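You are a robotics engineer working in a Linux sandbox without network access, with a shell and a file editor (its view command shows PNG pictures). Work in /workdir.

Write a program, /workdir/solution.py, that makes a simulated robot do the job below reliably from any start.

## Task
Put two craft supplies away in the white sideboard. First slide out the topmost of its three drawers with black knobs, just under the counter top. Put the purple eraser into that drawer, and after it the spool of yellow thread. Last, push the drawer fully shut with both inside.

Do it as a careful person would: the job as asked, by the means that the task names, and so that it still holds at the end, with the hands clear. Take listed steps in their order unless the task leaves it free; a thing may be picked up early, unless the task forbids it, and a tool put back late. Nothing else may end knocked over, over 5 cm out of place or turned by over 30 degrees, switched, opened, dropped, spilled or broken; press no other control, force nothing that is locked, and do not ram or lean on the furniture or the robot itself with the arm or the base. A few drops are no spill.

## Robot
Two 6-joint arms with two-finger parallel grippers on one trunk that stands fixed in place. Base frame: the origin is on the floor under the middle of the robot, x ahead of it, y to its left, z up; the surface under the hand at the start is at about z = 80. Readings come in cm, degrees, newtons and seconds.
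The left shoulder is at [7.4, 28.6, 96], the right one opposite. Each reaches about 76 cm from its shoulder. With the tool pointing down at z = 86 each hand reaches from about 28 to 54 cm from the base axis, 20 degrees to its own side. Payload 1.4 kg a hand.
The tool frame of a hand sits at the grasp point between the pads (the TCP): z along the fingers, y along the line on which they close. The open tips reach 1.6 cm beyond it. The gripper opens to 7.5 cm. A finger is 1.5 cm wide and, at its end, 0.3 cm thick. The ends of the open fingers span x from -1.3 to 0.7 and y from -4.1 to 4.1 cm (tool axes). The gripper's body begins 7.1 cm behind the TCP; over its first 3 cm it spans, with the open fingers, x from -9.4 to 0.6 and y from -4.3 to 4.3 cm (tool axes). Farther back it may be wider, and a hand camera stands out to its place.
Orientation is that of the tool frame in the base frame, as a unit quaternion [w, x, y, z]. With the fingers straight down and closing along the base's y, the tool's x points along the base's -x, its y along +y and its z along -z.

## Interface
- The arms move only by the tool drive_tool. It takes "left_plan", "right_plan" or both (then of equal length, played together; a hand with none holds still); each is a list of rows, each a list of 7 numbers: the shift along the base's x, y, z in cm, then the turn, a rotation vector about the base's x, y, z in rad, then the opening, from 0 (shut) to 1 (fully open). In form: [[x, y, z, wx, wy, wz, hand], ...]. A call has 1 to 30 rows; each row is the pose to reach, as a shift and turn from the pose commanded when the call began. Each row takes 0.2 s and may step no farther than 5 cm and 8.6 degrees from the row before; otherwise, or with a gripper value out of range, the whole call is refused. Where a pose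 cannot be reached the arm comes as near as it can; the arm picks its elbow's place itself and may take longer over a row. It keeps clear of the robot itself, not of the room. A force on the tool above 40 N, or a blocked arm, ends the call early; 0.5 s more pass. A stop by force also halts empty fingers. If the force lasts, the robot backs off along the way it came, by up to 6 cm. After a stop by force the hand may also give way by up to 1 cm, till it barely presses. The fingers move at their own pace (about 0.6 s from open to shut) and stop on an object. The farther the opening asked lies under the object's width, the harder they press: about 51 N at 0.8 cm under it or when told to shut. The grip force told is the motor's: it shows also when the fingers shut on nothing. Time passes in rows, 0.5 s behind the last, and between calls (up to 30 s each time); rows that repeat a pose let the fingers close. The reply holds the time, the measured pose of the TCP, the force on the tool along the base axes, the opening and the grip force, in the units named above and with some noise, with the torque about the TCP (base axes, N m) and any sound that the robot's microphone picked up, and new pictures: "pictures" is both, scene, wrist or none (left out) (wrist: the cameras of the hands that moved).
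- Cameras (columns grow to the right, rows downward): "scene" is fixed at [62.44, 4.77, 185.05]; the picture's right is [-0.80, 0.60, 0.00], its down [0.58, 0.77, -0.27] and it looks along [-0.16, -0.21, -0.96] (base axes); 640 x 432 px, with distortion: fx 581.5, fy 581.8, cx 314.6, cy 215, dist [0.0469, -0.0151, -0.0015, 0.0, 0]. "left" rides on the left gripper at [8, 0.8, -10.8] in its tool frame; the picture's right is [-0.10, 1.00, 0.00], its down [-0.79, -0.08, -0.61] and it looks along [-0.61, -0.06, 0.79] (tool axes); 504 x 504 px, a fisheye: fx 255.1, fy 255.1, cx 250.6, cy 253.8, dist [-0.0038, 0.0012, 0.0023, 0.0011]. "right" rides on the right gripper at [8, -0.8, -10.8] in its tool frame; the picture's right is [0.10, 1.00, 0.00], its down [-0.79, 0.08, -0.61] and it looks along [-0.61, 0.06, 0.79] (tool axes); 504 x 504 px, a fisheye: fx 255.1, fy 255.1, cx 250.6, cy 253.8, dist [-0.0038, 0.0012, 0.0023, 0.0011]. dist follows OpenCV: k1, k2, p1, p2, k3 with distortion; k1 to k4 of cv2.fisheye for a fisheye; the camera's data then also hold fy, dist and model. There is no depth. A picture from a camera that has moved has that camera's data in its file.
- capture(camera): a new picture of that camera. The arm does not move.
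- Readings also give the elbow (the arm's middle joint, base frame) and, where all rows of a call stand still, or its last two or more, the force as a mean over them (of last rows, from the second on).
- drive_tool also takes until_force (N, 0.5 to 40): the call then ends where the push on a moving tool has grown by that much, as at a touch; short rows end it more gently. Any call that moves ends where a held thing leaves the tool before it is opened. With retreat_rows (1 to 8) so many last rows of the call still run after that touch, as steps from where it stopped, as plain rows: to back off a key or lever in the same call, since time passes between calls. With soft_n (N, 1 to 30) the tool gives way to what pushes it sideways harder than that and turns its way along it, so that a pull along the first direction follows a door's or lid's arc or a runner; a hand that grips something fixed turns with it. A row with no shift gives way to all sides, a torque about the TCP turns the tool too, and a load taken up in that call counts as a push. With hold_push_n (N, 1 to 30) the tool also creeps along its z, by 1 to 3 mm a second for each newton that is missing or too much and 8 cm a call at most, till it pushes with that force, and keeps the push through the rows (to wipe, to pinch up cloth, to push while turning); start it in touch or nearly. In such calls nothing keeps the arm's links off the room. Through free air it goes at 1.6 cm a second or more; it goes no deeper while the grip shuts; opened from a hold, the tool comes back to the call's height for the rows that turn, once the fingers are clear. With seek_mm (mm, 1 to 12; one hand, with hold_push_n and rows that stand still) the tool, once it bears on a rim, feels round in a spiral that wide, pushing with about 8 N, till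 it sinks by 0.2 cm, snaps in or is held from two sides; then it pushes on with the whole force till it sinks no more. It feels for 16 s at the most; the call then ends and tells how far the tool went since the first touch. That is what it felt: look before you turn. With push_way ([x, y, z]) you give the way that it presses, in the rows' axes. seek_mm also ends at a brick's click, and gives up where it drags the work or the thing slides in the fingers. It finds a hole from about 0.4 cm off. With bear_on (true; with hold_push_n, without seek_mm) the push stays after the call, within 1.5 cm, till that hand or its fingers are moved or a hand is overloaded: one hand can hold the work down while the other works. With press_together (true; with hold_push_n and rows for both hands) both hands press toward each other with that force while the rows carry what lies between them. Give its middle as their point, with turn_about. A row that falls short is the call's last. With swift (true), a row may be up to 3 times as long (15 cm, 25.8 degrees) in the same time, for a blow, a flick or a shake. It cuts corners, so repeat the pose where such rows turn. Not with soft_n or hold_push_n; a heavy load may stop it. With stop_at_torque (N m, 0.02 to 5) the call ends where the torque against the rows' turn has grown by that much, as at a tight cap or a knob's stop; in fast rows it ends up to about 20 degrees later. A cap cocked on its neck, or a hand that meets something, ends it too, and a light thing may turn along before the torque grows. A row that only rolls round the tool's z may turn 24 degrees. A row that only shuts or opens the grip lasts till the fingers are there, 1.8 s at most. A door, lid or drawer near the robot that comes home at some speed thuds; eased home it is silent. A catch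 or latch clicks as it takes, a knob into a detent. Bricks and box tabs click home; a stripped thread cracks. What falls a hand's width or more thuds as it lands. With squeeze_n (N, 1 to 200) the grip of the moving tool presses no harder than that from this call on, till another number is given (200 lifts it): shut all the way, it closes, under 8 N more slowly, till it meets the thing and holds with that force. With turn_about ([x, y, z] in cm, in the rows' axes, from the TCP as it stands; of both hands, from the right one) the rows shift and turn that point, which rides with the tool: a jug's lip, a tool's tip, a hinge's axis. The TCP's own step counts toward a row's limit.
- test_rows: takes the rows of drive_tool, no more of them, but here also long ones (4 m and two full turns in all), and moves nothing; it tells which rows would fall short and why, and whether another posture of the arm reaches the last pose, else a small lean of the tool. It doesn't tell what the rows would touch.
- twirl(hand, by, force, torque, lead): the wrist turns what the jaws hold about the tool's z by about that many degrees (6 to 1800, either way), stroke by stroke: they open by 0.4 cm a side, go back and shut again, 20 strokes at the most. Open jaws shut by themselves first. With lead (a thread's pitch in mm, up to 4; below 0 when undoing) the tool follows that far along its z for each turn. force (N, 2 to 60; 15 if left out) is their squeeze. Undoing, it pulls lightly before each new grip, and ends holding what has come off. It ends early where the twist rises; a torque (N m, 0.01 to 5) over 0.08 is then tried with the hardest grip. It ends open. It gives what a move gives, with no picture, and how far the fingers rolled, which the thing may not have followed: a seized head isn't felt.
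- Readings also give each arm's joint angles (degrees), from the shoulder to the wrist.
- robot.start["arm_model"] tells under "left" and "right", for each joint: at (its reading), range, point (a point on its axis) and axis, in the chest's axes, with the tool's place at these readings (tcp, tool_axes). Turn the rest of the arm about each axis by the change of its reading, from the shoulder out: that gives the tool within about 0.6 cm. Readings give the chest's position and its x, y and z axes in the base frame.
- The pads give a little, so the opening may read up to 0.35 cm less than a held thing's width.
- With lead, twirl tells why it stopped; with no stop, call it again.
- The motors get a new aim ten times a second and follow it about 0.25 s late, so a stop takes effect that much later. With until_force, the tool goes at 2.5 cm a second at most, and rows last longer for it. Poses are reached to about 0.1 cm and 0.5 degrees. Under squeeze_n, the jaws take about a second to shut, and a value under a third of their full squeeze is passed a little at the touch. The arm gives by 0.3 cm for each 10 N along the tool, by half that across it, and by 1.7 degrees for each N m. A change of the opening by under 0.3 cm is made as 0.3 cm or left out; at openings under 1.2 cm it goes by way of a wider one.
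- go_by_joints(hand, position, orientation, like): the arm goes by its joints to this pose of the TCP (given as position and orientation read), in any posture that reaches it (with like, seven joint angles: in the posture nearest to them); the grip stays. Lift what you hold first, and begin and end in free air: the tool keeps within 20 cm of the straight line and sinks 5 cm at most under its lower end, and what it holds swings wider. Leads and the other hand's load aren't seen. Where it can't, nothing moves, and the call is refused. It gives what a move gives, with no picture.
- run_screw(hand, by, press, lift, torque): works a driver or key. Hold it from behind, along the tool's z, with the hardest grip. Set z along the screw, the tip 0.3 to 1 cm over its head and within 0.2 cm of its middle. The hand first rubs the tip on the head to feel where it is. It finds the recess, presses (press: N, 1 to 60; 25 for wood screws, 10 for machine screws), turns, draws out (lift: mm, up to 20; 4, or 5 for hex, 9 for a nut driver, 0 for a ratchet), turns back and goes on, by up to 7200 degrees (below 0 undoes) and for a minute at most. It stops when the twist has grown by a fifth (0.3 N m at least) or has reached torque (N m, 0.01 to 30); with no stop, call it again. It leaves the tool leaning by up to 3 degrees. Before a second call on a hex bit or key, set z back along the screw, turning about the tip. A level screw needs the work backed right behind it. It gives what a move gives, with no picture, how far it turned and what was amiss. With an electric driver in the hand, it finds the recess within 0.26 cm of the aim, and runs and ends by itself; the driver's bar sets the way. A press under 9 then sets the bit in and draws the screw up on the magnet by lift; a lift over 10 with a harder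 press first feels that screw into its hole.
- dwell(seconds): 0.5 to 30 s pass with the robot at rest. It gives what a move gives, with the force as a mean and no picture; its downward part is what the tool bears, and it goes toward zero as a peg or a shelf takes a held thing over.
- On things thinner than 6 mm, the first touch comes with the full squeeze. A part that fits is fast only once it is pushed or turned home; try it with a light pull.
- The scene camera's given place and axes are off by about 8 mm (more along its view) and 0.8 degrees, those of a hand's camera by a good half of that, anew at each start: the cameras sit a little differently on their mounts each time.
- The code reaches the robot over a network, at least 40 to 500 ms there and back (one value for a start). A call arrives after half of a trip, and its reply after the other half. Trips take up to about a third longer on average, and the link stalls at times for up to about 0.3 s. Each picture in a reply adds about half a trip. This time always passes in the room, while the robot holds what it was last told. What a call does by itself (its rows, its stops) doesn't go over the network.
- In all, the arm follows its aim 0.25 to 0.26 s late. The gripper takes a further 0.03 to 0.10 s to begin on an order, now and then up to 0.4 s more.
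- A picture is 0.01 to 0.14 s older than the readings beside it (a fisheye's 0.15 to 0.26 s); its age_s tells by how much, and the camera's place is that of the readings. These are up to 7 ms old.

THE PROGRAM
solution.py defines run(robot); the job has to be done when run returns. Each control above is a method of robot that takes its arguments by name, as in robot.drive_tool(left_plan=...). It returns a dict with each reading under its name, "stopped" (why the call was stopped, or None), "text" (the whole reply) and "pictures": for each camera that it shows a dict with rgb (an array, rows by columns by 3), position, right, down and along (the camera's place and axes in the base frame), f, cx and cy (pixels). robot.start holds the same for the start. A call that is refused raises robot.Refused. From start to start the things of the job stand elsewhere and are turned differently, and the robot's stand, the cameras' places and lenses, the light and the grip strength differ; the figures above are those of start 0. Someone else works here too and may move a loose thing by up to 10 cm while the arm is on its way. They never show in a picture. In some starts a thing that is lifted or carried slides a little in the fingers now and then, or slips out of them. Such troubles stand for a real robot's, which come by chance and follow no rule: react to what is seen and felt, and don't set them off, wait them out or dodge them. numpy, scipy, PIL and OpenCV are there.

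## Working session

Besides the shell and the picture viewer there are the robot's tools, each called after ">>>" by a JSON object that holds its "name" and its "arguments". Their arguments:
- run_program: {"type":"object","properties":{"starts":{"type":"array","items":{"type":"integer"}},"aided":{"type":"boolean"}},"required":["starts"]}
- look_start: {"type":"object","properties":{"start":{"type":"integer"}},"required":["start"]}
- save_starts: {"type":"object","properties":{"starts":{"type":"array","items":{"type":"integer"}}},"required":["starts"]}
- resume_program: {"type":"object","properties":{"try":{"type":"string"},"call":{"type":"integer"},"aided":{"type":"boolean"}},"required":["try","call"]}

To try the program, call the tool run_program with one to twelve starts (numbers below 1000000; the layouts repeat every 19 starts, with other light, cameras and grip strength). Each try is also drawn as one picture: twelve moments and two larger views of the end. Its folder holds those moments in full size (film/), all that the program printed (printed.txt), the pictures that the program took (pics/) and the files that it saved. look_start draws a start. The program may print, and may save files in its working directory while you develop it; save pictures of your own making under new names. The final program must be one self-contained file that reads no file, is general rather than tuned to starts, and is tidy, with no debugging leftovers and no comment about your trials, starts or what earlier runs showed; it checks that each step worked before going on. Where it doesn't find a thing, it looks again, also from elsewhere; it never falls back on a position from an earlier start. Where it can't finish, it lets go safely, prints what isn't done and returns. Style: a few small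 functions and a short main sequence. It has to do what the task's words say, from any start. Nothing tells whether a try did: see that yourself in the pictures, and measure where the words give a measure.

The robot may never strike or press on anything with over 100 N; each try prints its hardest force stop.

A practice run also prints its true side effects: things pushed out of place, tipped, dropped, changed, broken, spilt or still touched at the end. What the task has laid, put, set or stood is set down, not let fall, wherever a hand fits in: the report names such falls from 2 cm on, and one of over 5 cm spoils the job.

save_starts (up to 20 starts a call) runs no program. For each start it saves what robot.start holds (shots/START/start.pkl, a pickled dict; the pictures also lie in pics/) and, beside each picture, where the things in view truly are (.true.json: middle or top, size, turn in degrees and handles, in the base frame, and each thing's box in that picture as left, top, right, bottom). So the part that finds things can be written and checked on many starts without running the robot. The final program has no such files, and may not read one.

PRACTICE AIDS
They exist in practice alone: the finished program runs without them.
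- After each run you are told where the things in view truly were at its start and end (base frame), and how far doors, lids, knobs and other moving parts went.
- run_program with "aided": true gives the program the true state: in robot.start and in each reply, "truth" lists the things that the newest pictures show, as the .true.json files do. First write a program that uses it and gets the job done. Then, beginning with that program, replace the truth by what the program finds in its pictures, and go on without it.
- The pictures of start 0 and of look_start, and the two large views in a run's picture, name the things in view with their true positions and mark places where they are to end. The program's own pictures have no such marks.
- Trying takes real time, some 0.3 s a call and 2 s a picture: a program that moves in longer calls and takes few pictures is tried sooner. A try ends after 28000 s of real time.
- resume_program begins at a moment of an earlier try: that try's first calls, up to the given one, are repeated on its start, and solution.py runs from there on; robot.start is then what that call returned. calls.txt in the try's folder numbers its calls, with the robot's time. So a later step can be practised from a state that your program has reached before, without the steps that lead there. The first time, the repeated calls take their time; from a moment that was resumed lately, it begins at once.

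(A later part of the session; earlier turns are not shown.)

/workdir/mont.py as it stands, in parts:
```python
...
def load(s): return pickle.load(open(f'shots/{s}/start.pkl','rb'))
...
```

View /workdir/tmp/m_scene_0.png

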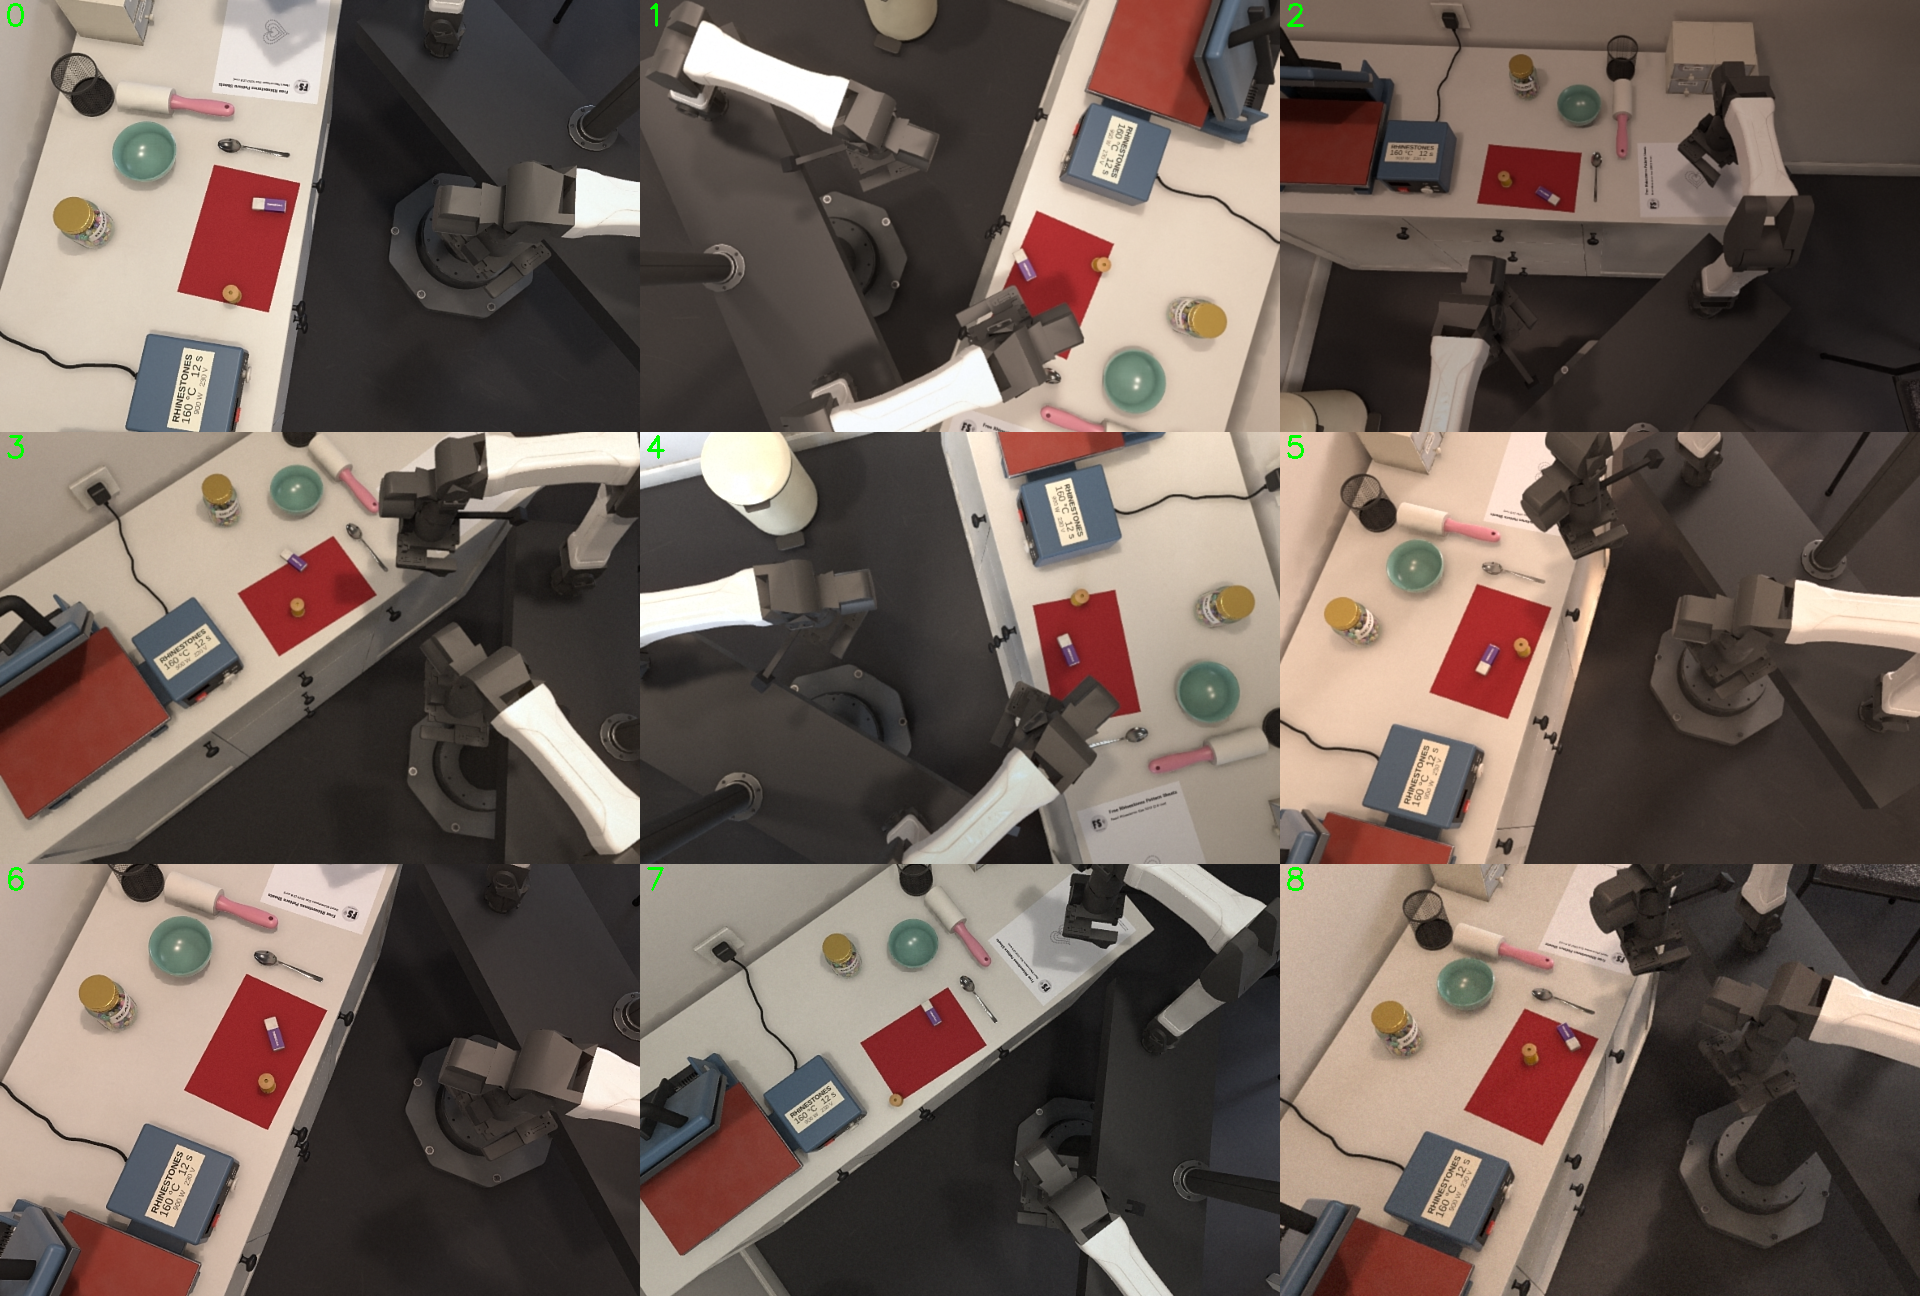

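View /workdir/tmp/m_scene_9.png

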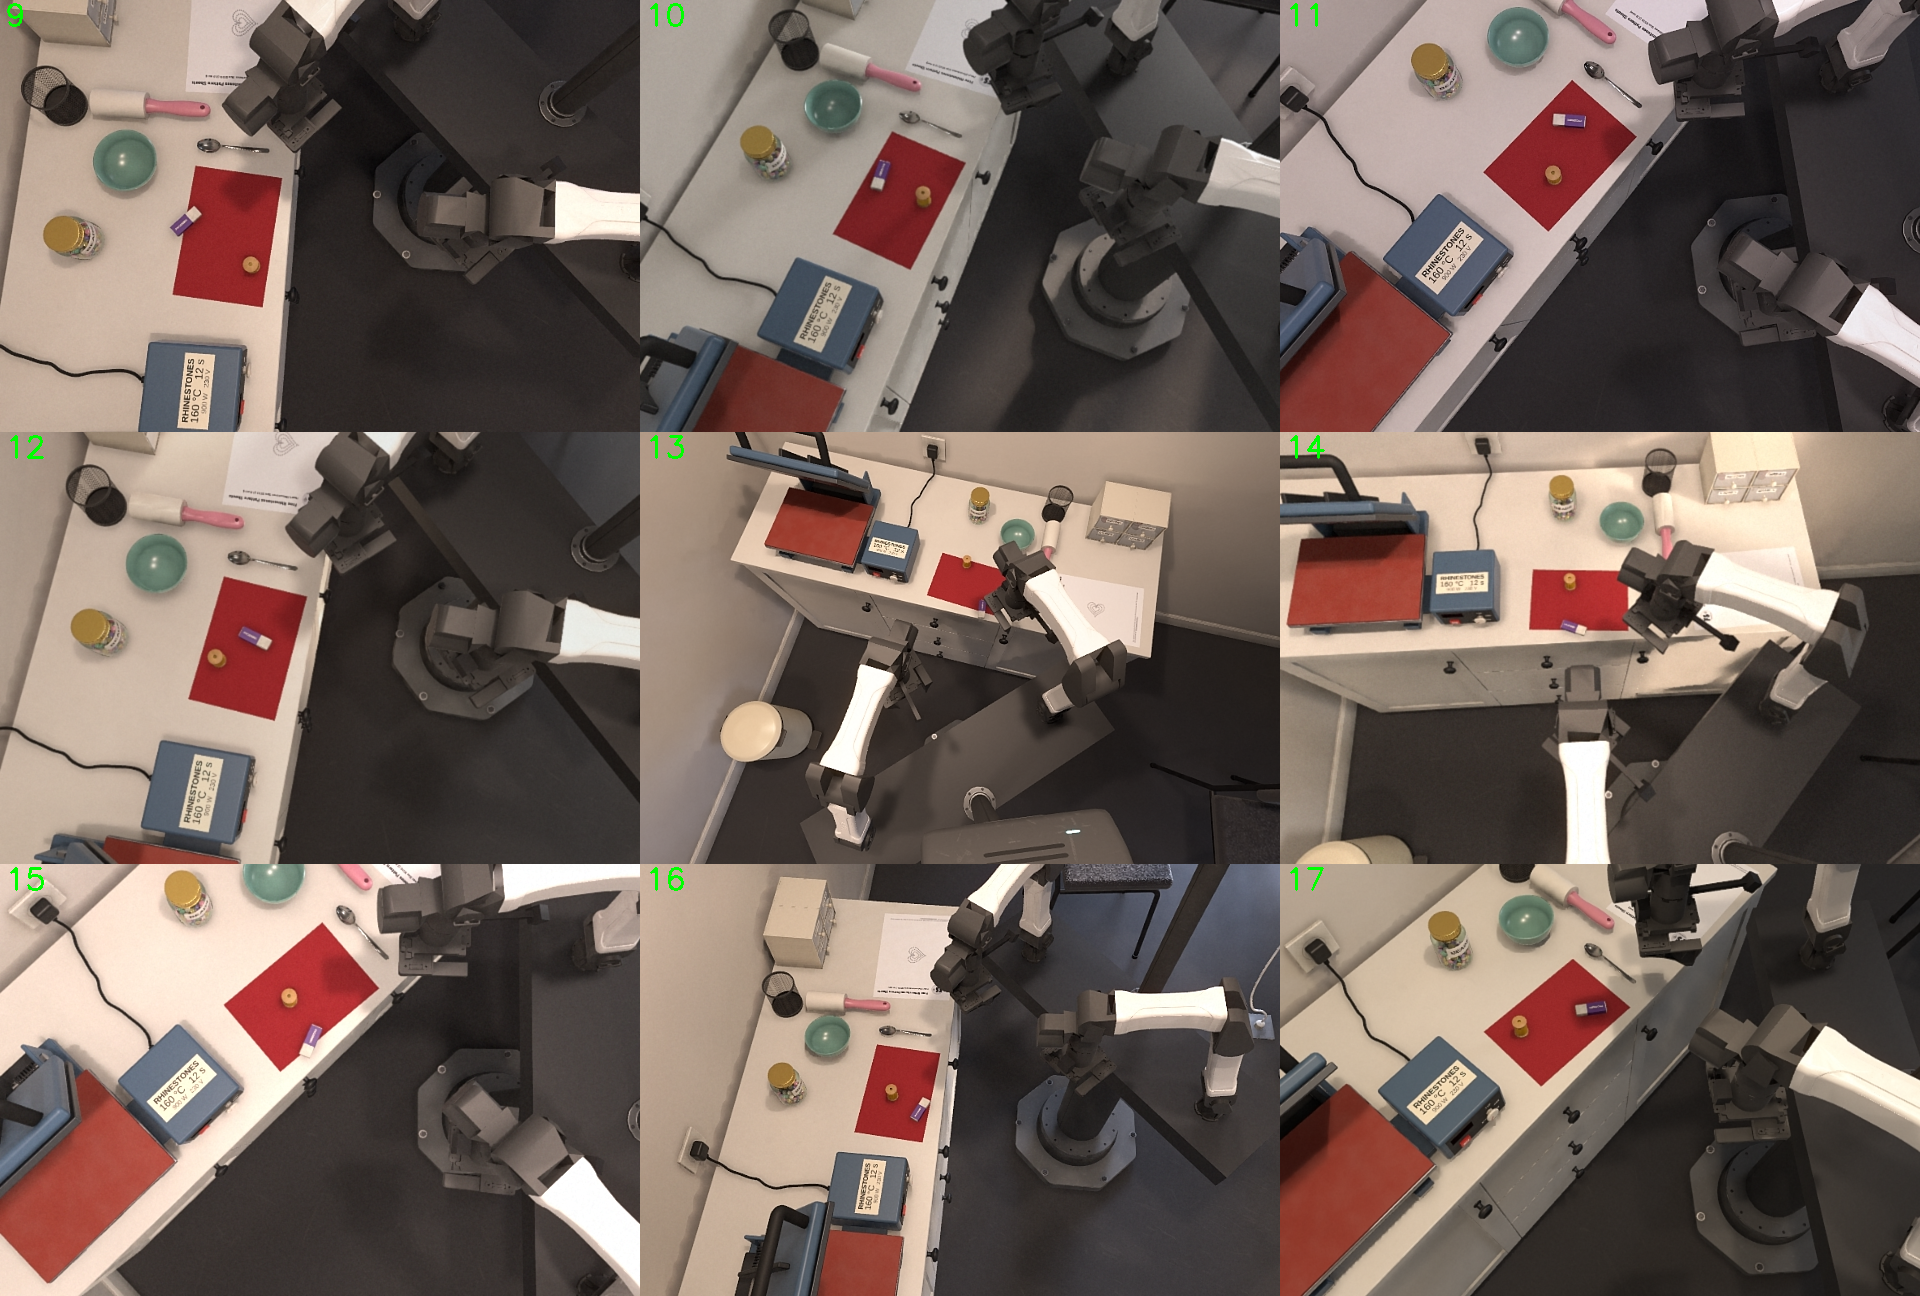

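View /workdir/tmp/m_left_0.png

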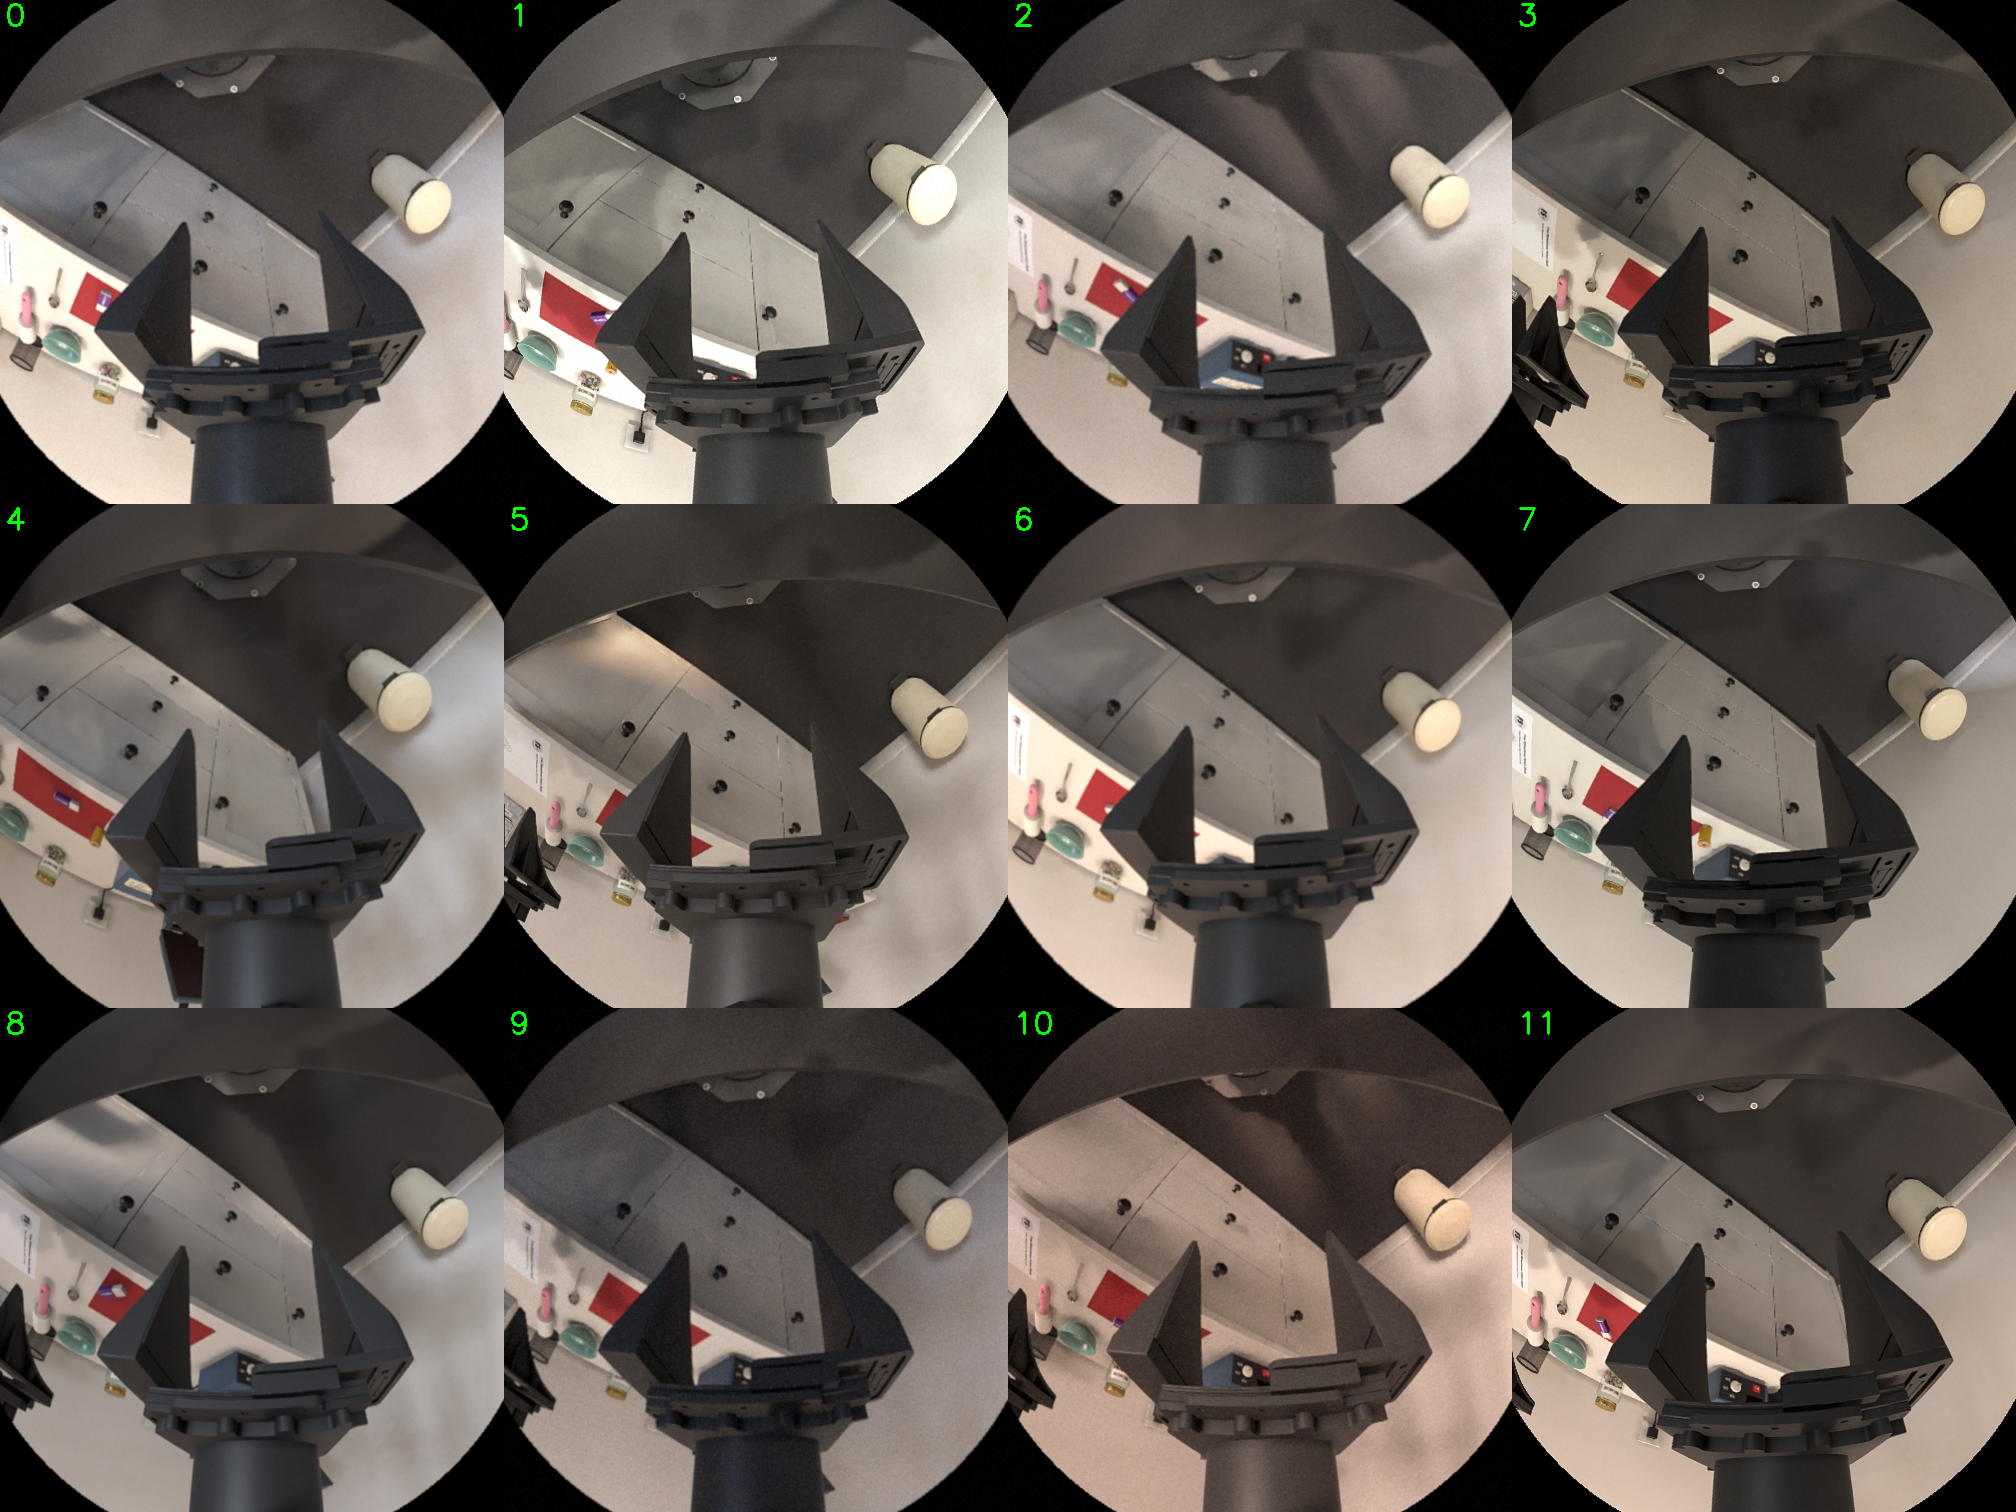

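```bash
cd /workdir; cat > tab.py <<'E'
import json,pickle,numpy as np
for s in range(19):
    d=pickle.load(open(f'shots/{s}/start.pkl','rb'))
    T={}
    for c in ('scene','left','right'):
        for t in json.load(open(f'shots/{s}/pics/000_{c}.true.json'))['things']:
            if t['name']=='thread spool' and t['centre'][2]>86: continue
            T.setdefault(t['name'],t)
    dr=T['top sideboard drawer']
    print(s,'L',d['left_position'],'R',d['right_position'],'chest',d['chest position'],'cam',d['pictures']['scene']['position'])
    print('   drawer',dr['centre'],dr['handles'],dr['axis'],dr['shut_open'])
    a=np.array(dr['axis'][:2]);a/=np.linalg.norm(a);h=np.array(dr['handles'][0][:2]);b=np.array([-a[1],a[0]])
    for n in ('eraser','thread spool'):
        t=T.get(n)
        if t: 
            r=np.array(t['centre'][:2])-h
            print('   ',n,t['centre'],t['size'],t['yaw'],'out %.1f side %.1f'%(r@a,r@b))
    print('    ',[k for k in T if k not in('eraser','thread spool') and 'drawer' not in k])
E
python3 tab.py
```

```text
0 L [26.97, 4.75, 100.01] R [22.81, -49.64, 99.9] chest [-0.01, -0.0, 96.0] cam [ 62.44   4.77 185.05]
   drawer [70.4, -20.9, 62.7] [[56.4, -6.9, 66.0]] [-0.71, 0.71, 0.0] [0.0, 40.8]
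    eraser [50.7, -24.5, 80.6] [6.2, 2.2, 1.2] -42.0 out -8.4 side 16.5
    thread spool [65.6, -14.5, 82.2] [2.8, 2.8, 4.3] -65.0 out -11.9 side -1.1
     ['heart pattern', 'teaspoon', 'lint roller', 'button', 'pot lid', 'trimmings box']
1 L [27.19, 3.65, 96.88] R [33.23, -31.45, 99.82] chest [-0.01, 0.01, 96.01] cam [ 34.63 -17.68 189.68]
   drawer [63.4, -28.0, 62.7] [[49.4, -14.0, 66.0]] [-0.71, 0.71, 0.0] [0.0, 40.8]
    eraser [48.0, -24.3, 80.6] [6.2, 2.2, 1.2] 91.0 out -6.3 side 8.3
    thread spool [61.4, -30.6, 82.2] [2.8, 2.8, 4.3] 176.0 out -20.2 side 3.3
     ['teaspoon', 'red patch', 'bead bowl', 'heart pattern', 'lint roller', 'press dial', 'lid', 'press power key', 'bead jar']
2 L [26.68, 5.93, 99.87] R [22.81, -49.84, 99.78] chest [0.01, -0.01, 96.0] cam [ 11.92  -1.97 184.76]
   drawer [70.4, -20.9, 62.7] [[56.4, -6.9, 66.0]] [-0.71, 0.71, 0.0] [0.0, 40.8]
    eraser [51.1, -22.7, 80.6] [6.2, 2.2, 1.2] -166.0 out -7.4 side 14.9
    thread spool [61.4, -17.5, 82.2] [2.8, 2.8, 4.3] 144.0 out -11.0 side 4.0
     ['heart pattern', 'teaspoon', 'lint roller', 'pot lid', 'trimmings box', 'bead bowl']
3 L [27.24, 2.78, 99.96] R [33.54, -26.18, 99.92] chest [0.0, 0.01, 96.01] cam [ 49.92  19.25 188.01]
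   drawer [70.4, -20.9, 62.7] [[56.4, -6.9, 66.0]] [-0.71, 0.71, 0.0] [0.0, 40.8]
    eraser [62.4, -30.3, 80.6] [6.2, 2.2, 1.2] -32.0 out -20.8 side 12.3
    thread spool [59.7, -18.8, 82.2] [2.8, 2.8, 4.3] -151.0 out -10.7 side 6.1
     ['teaspoon', 'red patch', 'heart pattern', 'bead bowl', 'lint roller']
4 L [27.58, -1.31, 100.04] R [30.18, -38.7, 103.23] chest [0.0, 0.0, 96.01] cam [ 32.92 -24.65 192.88]
   drawer [63.4, -42.1, 62.7] [[49.4, -28.1, 66.0]] [-0.71, 0.71, 0.0] [0.0, 40.8]
    eraser [50.8, -40.2, 80.6] [6.2, 2.2, 1.2] 52.0 out -9.5 side 7.6
    thread spool [60.7, -36.8, 82.2] [2.8, 2.8, 4.3] 115.0 out -14.1 side -1.8
     ['teaspoon', 'red patch', 'press dial', 'bead bowl', 'heart pattern']
5 L [25.94, 8.9, 99.9] R [32.7, -21.89, 99.95] chest [-0.01, -0.0, 96.01] cam [ 59.72  20.12 187.21]
   drawer [74.0, -17.4, 62.7] [[60.0, -3.4, 66.0]] [-0.71, 0.71, 0.0] [0.0, 40.8]
    eraser [63.6, -17.5, 80.6] [6.2, 2.2, 1.2] 35.0 out -12.5 side 7.4
    thread spool [56.4, -15.7, 82.2] [2.8, 2.8, 4.3] 121.0 out -6.2 side 11.2
     ['teaspoon', 'heart pattern', 'red patch', 'lint roller', 'bead bowl']
6 L [26.92, 3.92, 100.05] R [22.79, -49.76, 99.74] chest [-0.01, -0.0, 95.99] cam [ 60.34   8.39 184.65]
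   drawer [70.4, -20.9, 62.7] [[56.4, -6.9, 66.0]] [-0.71, 0.71, 0.0] [0.0, 40.8]
    eraser [54.2, -24.2, 80.6] [6.2, 2.2, 1.2] -96.0 out -10.7 side 13.8
    thread spool [59.0, -15.8, 82.2] [2.8, 2.8, 4.3] -72.0 out -8.1 side 4.5
     ['heart pattern', 'teaspoon', 'lint roller', 'button', 'pot lid', 'trimmings box']
7 L [26.98, 4.63, 99.99] R [23.03, -49.67, 99.88] chest [0.0, 0.01, 96.01] cam [ 49.07  -3.31 188.57]
   drawer [70.4, -20.9, 62.7] [[56.4, -6.9, 66.0]] [-0.71, 0.71, 0.0] [0.0, 40.8]
    eraser [57.6, -30.5, 80.6] [6.2, 2.2, 1.2] -51.0 out -17.5 side 15.8
    thread spool [62.5, -8.7, 82.2] [2.8, 2.8, 4.3] -9.0 out -5.6 side -3.0
     ['heart pattern', 'teaspoon', 'lint roller', 'pot lid', 'button', 'trimmings box', 'bead bowl']
8 L [27.09, 2.02, 100.07] R [29.7, -25.76, 99.89] chest [0.01, 0.02, 96.0] cam [ 67.87  27.06 183.26]
   drawer [70.4, -20.9, 62.7] [[56.4, -6.9, 66.0]] [-0.71, 0.71, 0.0] [0.0, 40.8]
    eraser [48.9, -27.3, 80.6] [6.2, 2.2, 1.2] 96.0 out -9.1 side 19.7
    thread spool [57.6, -25.9, 82.2] [2.8, 2.8, 4.3] -62.0 out -14.3 side 12.6
     ['teaspoon', 'heart pattern', 'red patch', 'lint roller', 'bead bowl']
9 L [26.98, 4.39, 100.02] R [33.71, -27.93, 99.92] chest [0.0, 0.01, 95.99] cam [ 56.99  -2.52 190.59]
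   drawer [70.4, -20.9, 62.7] [[56.4, -6.9, 66.0]] [-0.71, 0.71, 0.0] [0.0, 40.8]
    eraser [62.7, -30.1, 80.6] [6.2, 2.2, 1.2] -177.0 out -20.9 side 12.0
    thread spool [58.6, -15.5, 82.2] [2.8, 2.8, 4.3] -91.0 out -7.6 side 4.5
     ['teaspoon', 'red patch', 'heart pattern', 'lint roller', 'bead bowl']
10 L [26.76, 5.13, 99.92] R [30.56, -24.79, 99.9] chest [0.01, -0.0, 96.0] cam [ 66.01  22.61 185.35]
   drawer [70.4, -20.9, 62.7] [[56.4, -6.9, 66.0]] [-0.71, 0.71, 0.0] [0.0, 40.8]
    eraser [60.3, -28.8, 80.6] [6.2, 2.2, 1.2] 51.0 out -18.2 side 12.7
    thread spool [54.5, -20.4, 82.2] [2.8, 2.8, 4.3] 24.0 out -8.2 side 10.9
     ['teaspoon', 'red patch', 'heart pattern', 'lint roller', 'bead bowl']
11 L [26.32, 7.39, 99.95] R [30.6, -24.76, 99.91] chest [0.01, 0.01, 95.99] cam [ 55.61   6.92 189.94]
   drawer [70.4, -20.9, 62.7] [[56.4, -6.9, 66.0]] [-0.71, 0.71, 0.0] [0.0, 40.8]
    eraser [55.9, -29.2, 80.6] [6.2, 2.2, 1.2] -11.0 out -15.4 side 16.1
    thread spool [60.0, -18.5, 82.2] [2.8, 2.8, 4.3] -158.0 out -10.7 side 5.7
     ['teaspoon', 'red patch', 'heart pattern', 'lint roller', 'bead bowl']
12 L [27.16, 3.57, 100.01] R [31.37, -23.85, 99.94] chest [-0.0, -0.01, 96.0] cam [ 59.81   2.17 190.26]
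   drawer [70.4, -20.9, 62.7] [[56.4, -6.9, 66.0]] [-0.71, 0.71, 0.0] [0.0, 40.8]
    eraser [56.4, -23.5, 80.6] [6.2, 2.2, 1.2] 118.0 out -11.7 side 11.7
    thread spool [64.5, -24.0, 82.2] [2.8, 2.8, 4.3] 129.0 out -17.8 side 6.4
     ['teaspoon', 'red patch', 'heart pattern', 'bead bowl', 'lint roller']
13 L [27.2, 0.6, 100.13] R [29.92, -33.07, 99.88] chest [0.01, 0.01, 95.99] cam [ 12.1   -2.66 186.15]
   drawer [66.9, -31.5, 62.7] [[52.9, -17.5, 66.0]] [-0.71, 0.71, 0.0] [0.0, 40.8]
    eraser [44.5, -32.2, 80.6] [6.2, 2.2, 1.2] 143.0 out -4.5 side 16.3
    thread spool [61.2, -36.5, 82.2] [2.8, 2.8, 4.3] -44.0 out -19.3 side 7.6
     ['teaspoon', 'red patch', 'heart pattern', 'bead bowl', 'lint roller', 'press dial']
14 L [26.99, 4.35, 99.97] R [31.7, -23.3, 99.92] chest [-0.01, 0.01, 96.0] cam [ 22.51  11.45 186.22]
   drawer [70.4, -20.9, 62.7] [[56.4, -6.9, 66.0]] [-0.71, 0.71, 0.0] [0.0, 40.8]
    eraser [54.0, -16.0, 80.6] [6.2, 2.2, 1.2] -158.0 out -4.7 side 8.1
    thread spool [62.7, -24.2, 82.2] [2.8, 2.8, 4.3] 95.0 out -16.7 side 7.8
     ['teaspoon', 'red patch', 'heart pattern', 'bead bowl', 'lint roller']
15 L [27.01, 4.63, 100.0] R [34.08, -27.04, 99.96] chest [0.0, -0.01, 96.02] cam [ 54.4    0.51 190.61]
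   drawer [70.4, -20.9, 62.7] [[56.4, -6.9, 66.0]] [-0.71, 0.71, 0.0] [0.0, 40.8]
    eraser [56.4, -14.3, 80.6] [6.2, 2.2, 1.2] 67.0 out -5.2 side 5.2
    thread spool [60.5, -22.2, 82.2] [2.8, 2.8, 4.3] 118.0 out -13.7 side 7.9
     ['teaspoon', 'red patch', 'heart pattern', 'bead bowl', 'lint roller']
16 L [26.64, 6.45, 99.95] R [31.9, -23.07, 99.89] chest [0.0, 0.01, 96.01] cam [ 87.23  35.18 214.38]
   drawer [70.4, -20.9, 62.7] [[56.4, -6.9, 66.0]] [-0.71, 0.71, 0.0] [0.0, 40.8]
    eraser [57.3, -15.3, 80.6] [6.2, 2.2, 1.2] -159.0 out -6.6 side 5.3
    thread spool [60.3, -22.8, 82.2] [2.8, 2.8, 4.3] 123.0 out -14.0 side 8.5
     ['teaspoon', 'red patch', 'heart pattern', 'bead bowl', 'lint roller']
17 L [26.61, 6.37, 99.99] R [34.49, -25.25, 99.93] chest [0.01, -0.0, 95.99] cam [ 55.    35.85 182.41]
   drawer [70.4, -20.9, 62.7] [[56.4, -6.9, 66.0]] [-0.71, 0.71, 0.0] [0.0, 40.8]
    eraser [51.5, -24.6, 80.6] [6.2, 2.2, 1.2] 5.0 out -9.1 side 16.0
    thread spool [65.7, -20.6, 82.2] [2.8, 2.8, 4.3] 23.0 out -16.3 side 3.1
     ['teaspoon', 'red patch', 'heart pattern', 'bead bowl', 'lint roller']
18 L [30.58, 30.04, 99.96] R [31.92, -39.41, 99.89] chest [-0.01, 0.02, 96.0] cam [ 38.28 -27.83 194.44]
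   drawer [63.4, -42.1, 62.7] [[49.4, -28.1, 66.0]] [-0.71, 0.71, 0.0] [0.0, 40.8]
    eraser [49.1, -38.8, 80.6] [6.2, 2.2, 1.2] 14.0 out -7.4 side 7.8
    thread spool [57.8, -47.0, 82.2] [2.8, 2.8, 4.3] 94.0 out -19.3 side 7.4
     ['red patch', 'teaspoon', 'press dial', 'bead bowl', 'heart pattern', 'lint roller']
```

```bash
cd /workdir; cat > kin.py <<'E'
import pickle,numpy as np
from scipy.spatial.transform import Rotation as Rot
from scipy.optimize import least_squares
D=pickle.load(open('/workdir/shots/0/start.pkl','rb'))
def fk(hand,q,M=None,pts=False):
    m=(M or D['arm_model'])[hand]
    R=np.eye(3);t=np.zeros(3);P=[]
    for i in range(7):
        p=np.array(m['point'][i]);a=np.array(m['axis'][i])
        P.append(R@p+t+[0,0,96])
        if not a.any(): continue
        r=Rot.from_rotvec(a/np.linalg.norm(a)*np.radians(q[i]-m['at'][i])).as_matrix()
        t=R@(p-r@p)+t;R=R@r
    out=(R@np.array(m['tcp'])+t+[0,0,96],R@np.array(m['tool_axes']).T)
    return out+(np.array(P),) if pts else out
IDX=[0,1,3,4,5,6]
def ik(hand,p,R,q0=None,tries=1):
    m=D['arm_model'][hand];rg=np.array(m['range'])[IDX]
    q0=np.array(m['at'] if q0 is None else q0,float)
    def full(x):
        q=np.zeros(7);q[IDX]=x;return q
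    def f(x):
        a,b=fk(hand,full(x))
        return np.r_[a-p,Rot.from_matrix(b@R.T).as_rotvec()*30]
    best=None;rng=np.random.default_rng(0)
    for k in range(tries):
        x0=np.clip(q0[IDX],rg[:,0]+1,rg[:,1]-1) if k==0 else rng.uniform(rg[:,0],rg[:,1])
        s=least_squares(f,x0,bounds=(rg[:,0],rg[:,1]),max_nfev=60)
        if best is None or s.cost<best.cost: best=s
        if best.cost<1e-3:break
    return full(best.x),np.sqrt(2*best.cost)
def frame(z,x):
    z=np.array(z,float);z/=np.linalg.norm(z);x=np.array(x,float);x=x-z*(x@z);x/=np.linalg.norm(x)
    return np.c_[x,np.cross(z,x),z]
if __name__=='__main__':
    np.set_printoptions(precision=2,suppress=True)
    for h in('left','right'):
        p,R,P=fk(h,[0,0,0,90,90,90,0],pts=True);print(h,p,R,P,sep='\n')
    for s in (1,4,18):
        d=pickle.load(open(f'shots/{s}/start.pkl','rb'))
        for h in('left','right'): print(fk(h,d[h+'_joint angles'])[0],d[h+'_position'],d[h+'_joint angles'])
E
python3 kin.py
python3 - <<'E'
import cv2,pickle
import numpy as np
a=pickle.load(open('/workdir/shots/3/start.pkl','rb'))['pictures']['scene']['rgb']
b=pickle.load(open('/workdir/shots/17/start.pkl','rb'))['pictures']['scene']['rgb']
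c=pickle.load(open('/workdir/shots/14/start.pkl','rb'))['pictures']['scene']['rgb']
o=np.hstack([a[0:340,280:560],b[0:340,260:540],c[80:420,220:500]])
cv2.imwrite('/workdir/tmp/a.png',cv2.convertScaleAbs(cv2.resize(o,None,fx=2.2,fy=2.2,interpolation=cv2.INTER_CUBIC)[...,::-1],alpha=1.5))
E
```

```text
left
[ 28.11  30.   104.37]
[[-1.  0.  0.]
 [ 0.  1.  0.]
 [-0.  0. -1.]]
[[  6.    30.    91.91]
 [  8.    29.99  96.  ]
 [  8.    29.99  96.  ]
 [  8.    30.   122.4 ]
 [ 32.5   30.   128.39]
 [ 36.45  30.   120.99]
 [ 32.5   30.   117.47]]
right
[ 28.1  -30.   104.37]
[[-1. -0. -0.]
 [-0.  1. -0.]
 [-0. -0. -1.]]
[[  6.   -30.    91.91]
 [  8.   -30.    96.  ]
 [  8.   -30.    96.  ]
 [  8.   -30.   122.4 ]
 [ 32.5  -29.99 128.4 ]
 [ 36.46 -30.   121.  ]
 [ 32.5  -29.99 117.46]]
[27.2   3.63 96.9 ] [27.19, 3.65, 96.88] [46.0, 20.4, 0.0, 82.8, 76.0, 90.3, 45.8]
[ 33.21 -31.41  99.86] [33.23, -31.45, 99.82] [-2.7, 9.8, 0.0, 89.7, 80.5, 89.6, -3.2]
[ 27.59  -1.29 100.  ] [27.58, -1.31, 100.04] [50.1, 29.8, 0.0, 62.1, 86.0, 89.5, 49.9]
[ 30.21 -38.68 103.21] [30.18, -38.7, 103.23] [-16.7, 7.3, 0.0, 85.0, 88.1, 90.4, -16.3]
[30.61 30.04 99.95] [30.58, 30.04, 99.96] [0.2, 3.8, 0.0, 96.2, 79.8, 90.4, -0.2]
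[ 31.92 -39.39  99.88] [31.92, -39.41, 99.89] [-17.3, 10.0, 0.0, 89.4, 80.6, 89.7, -17.8]
```

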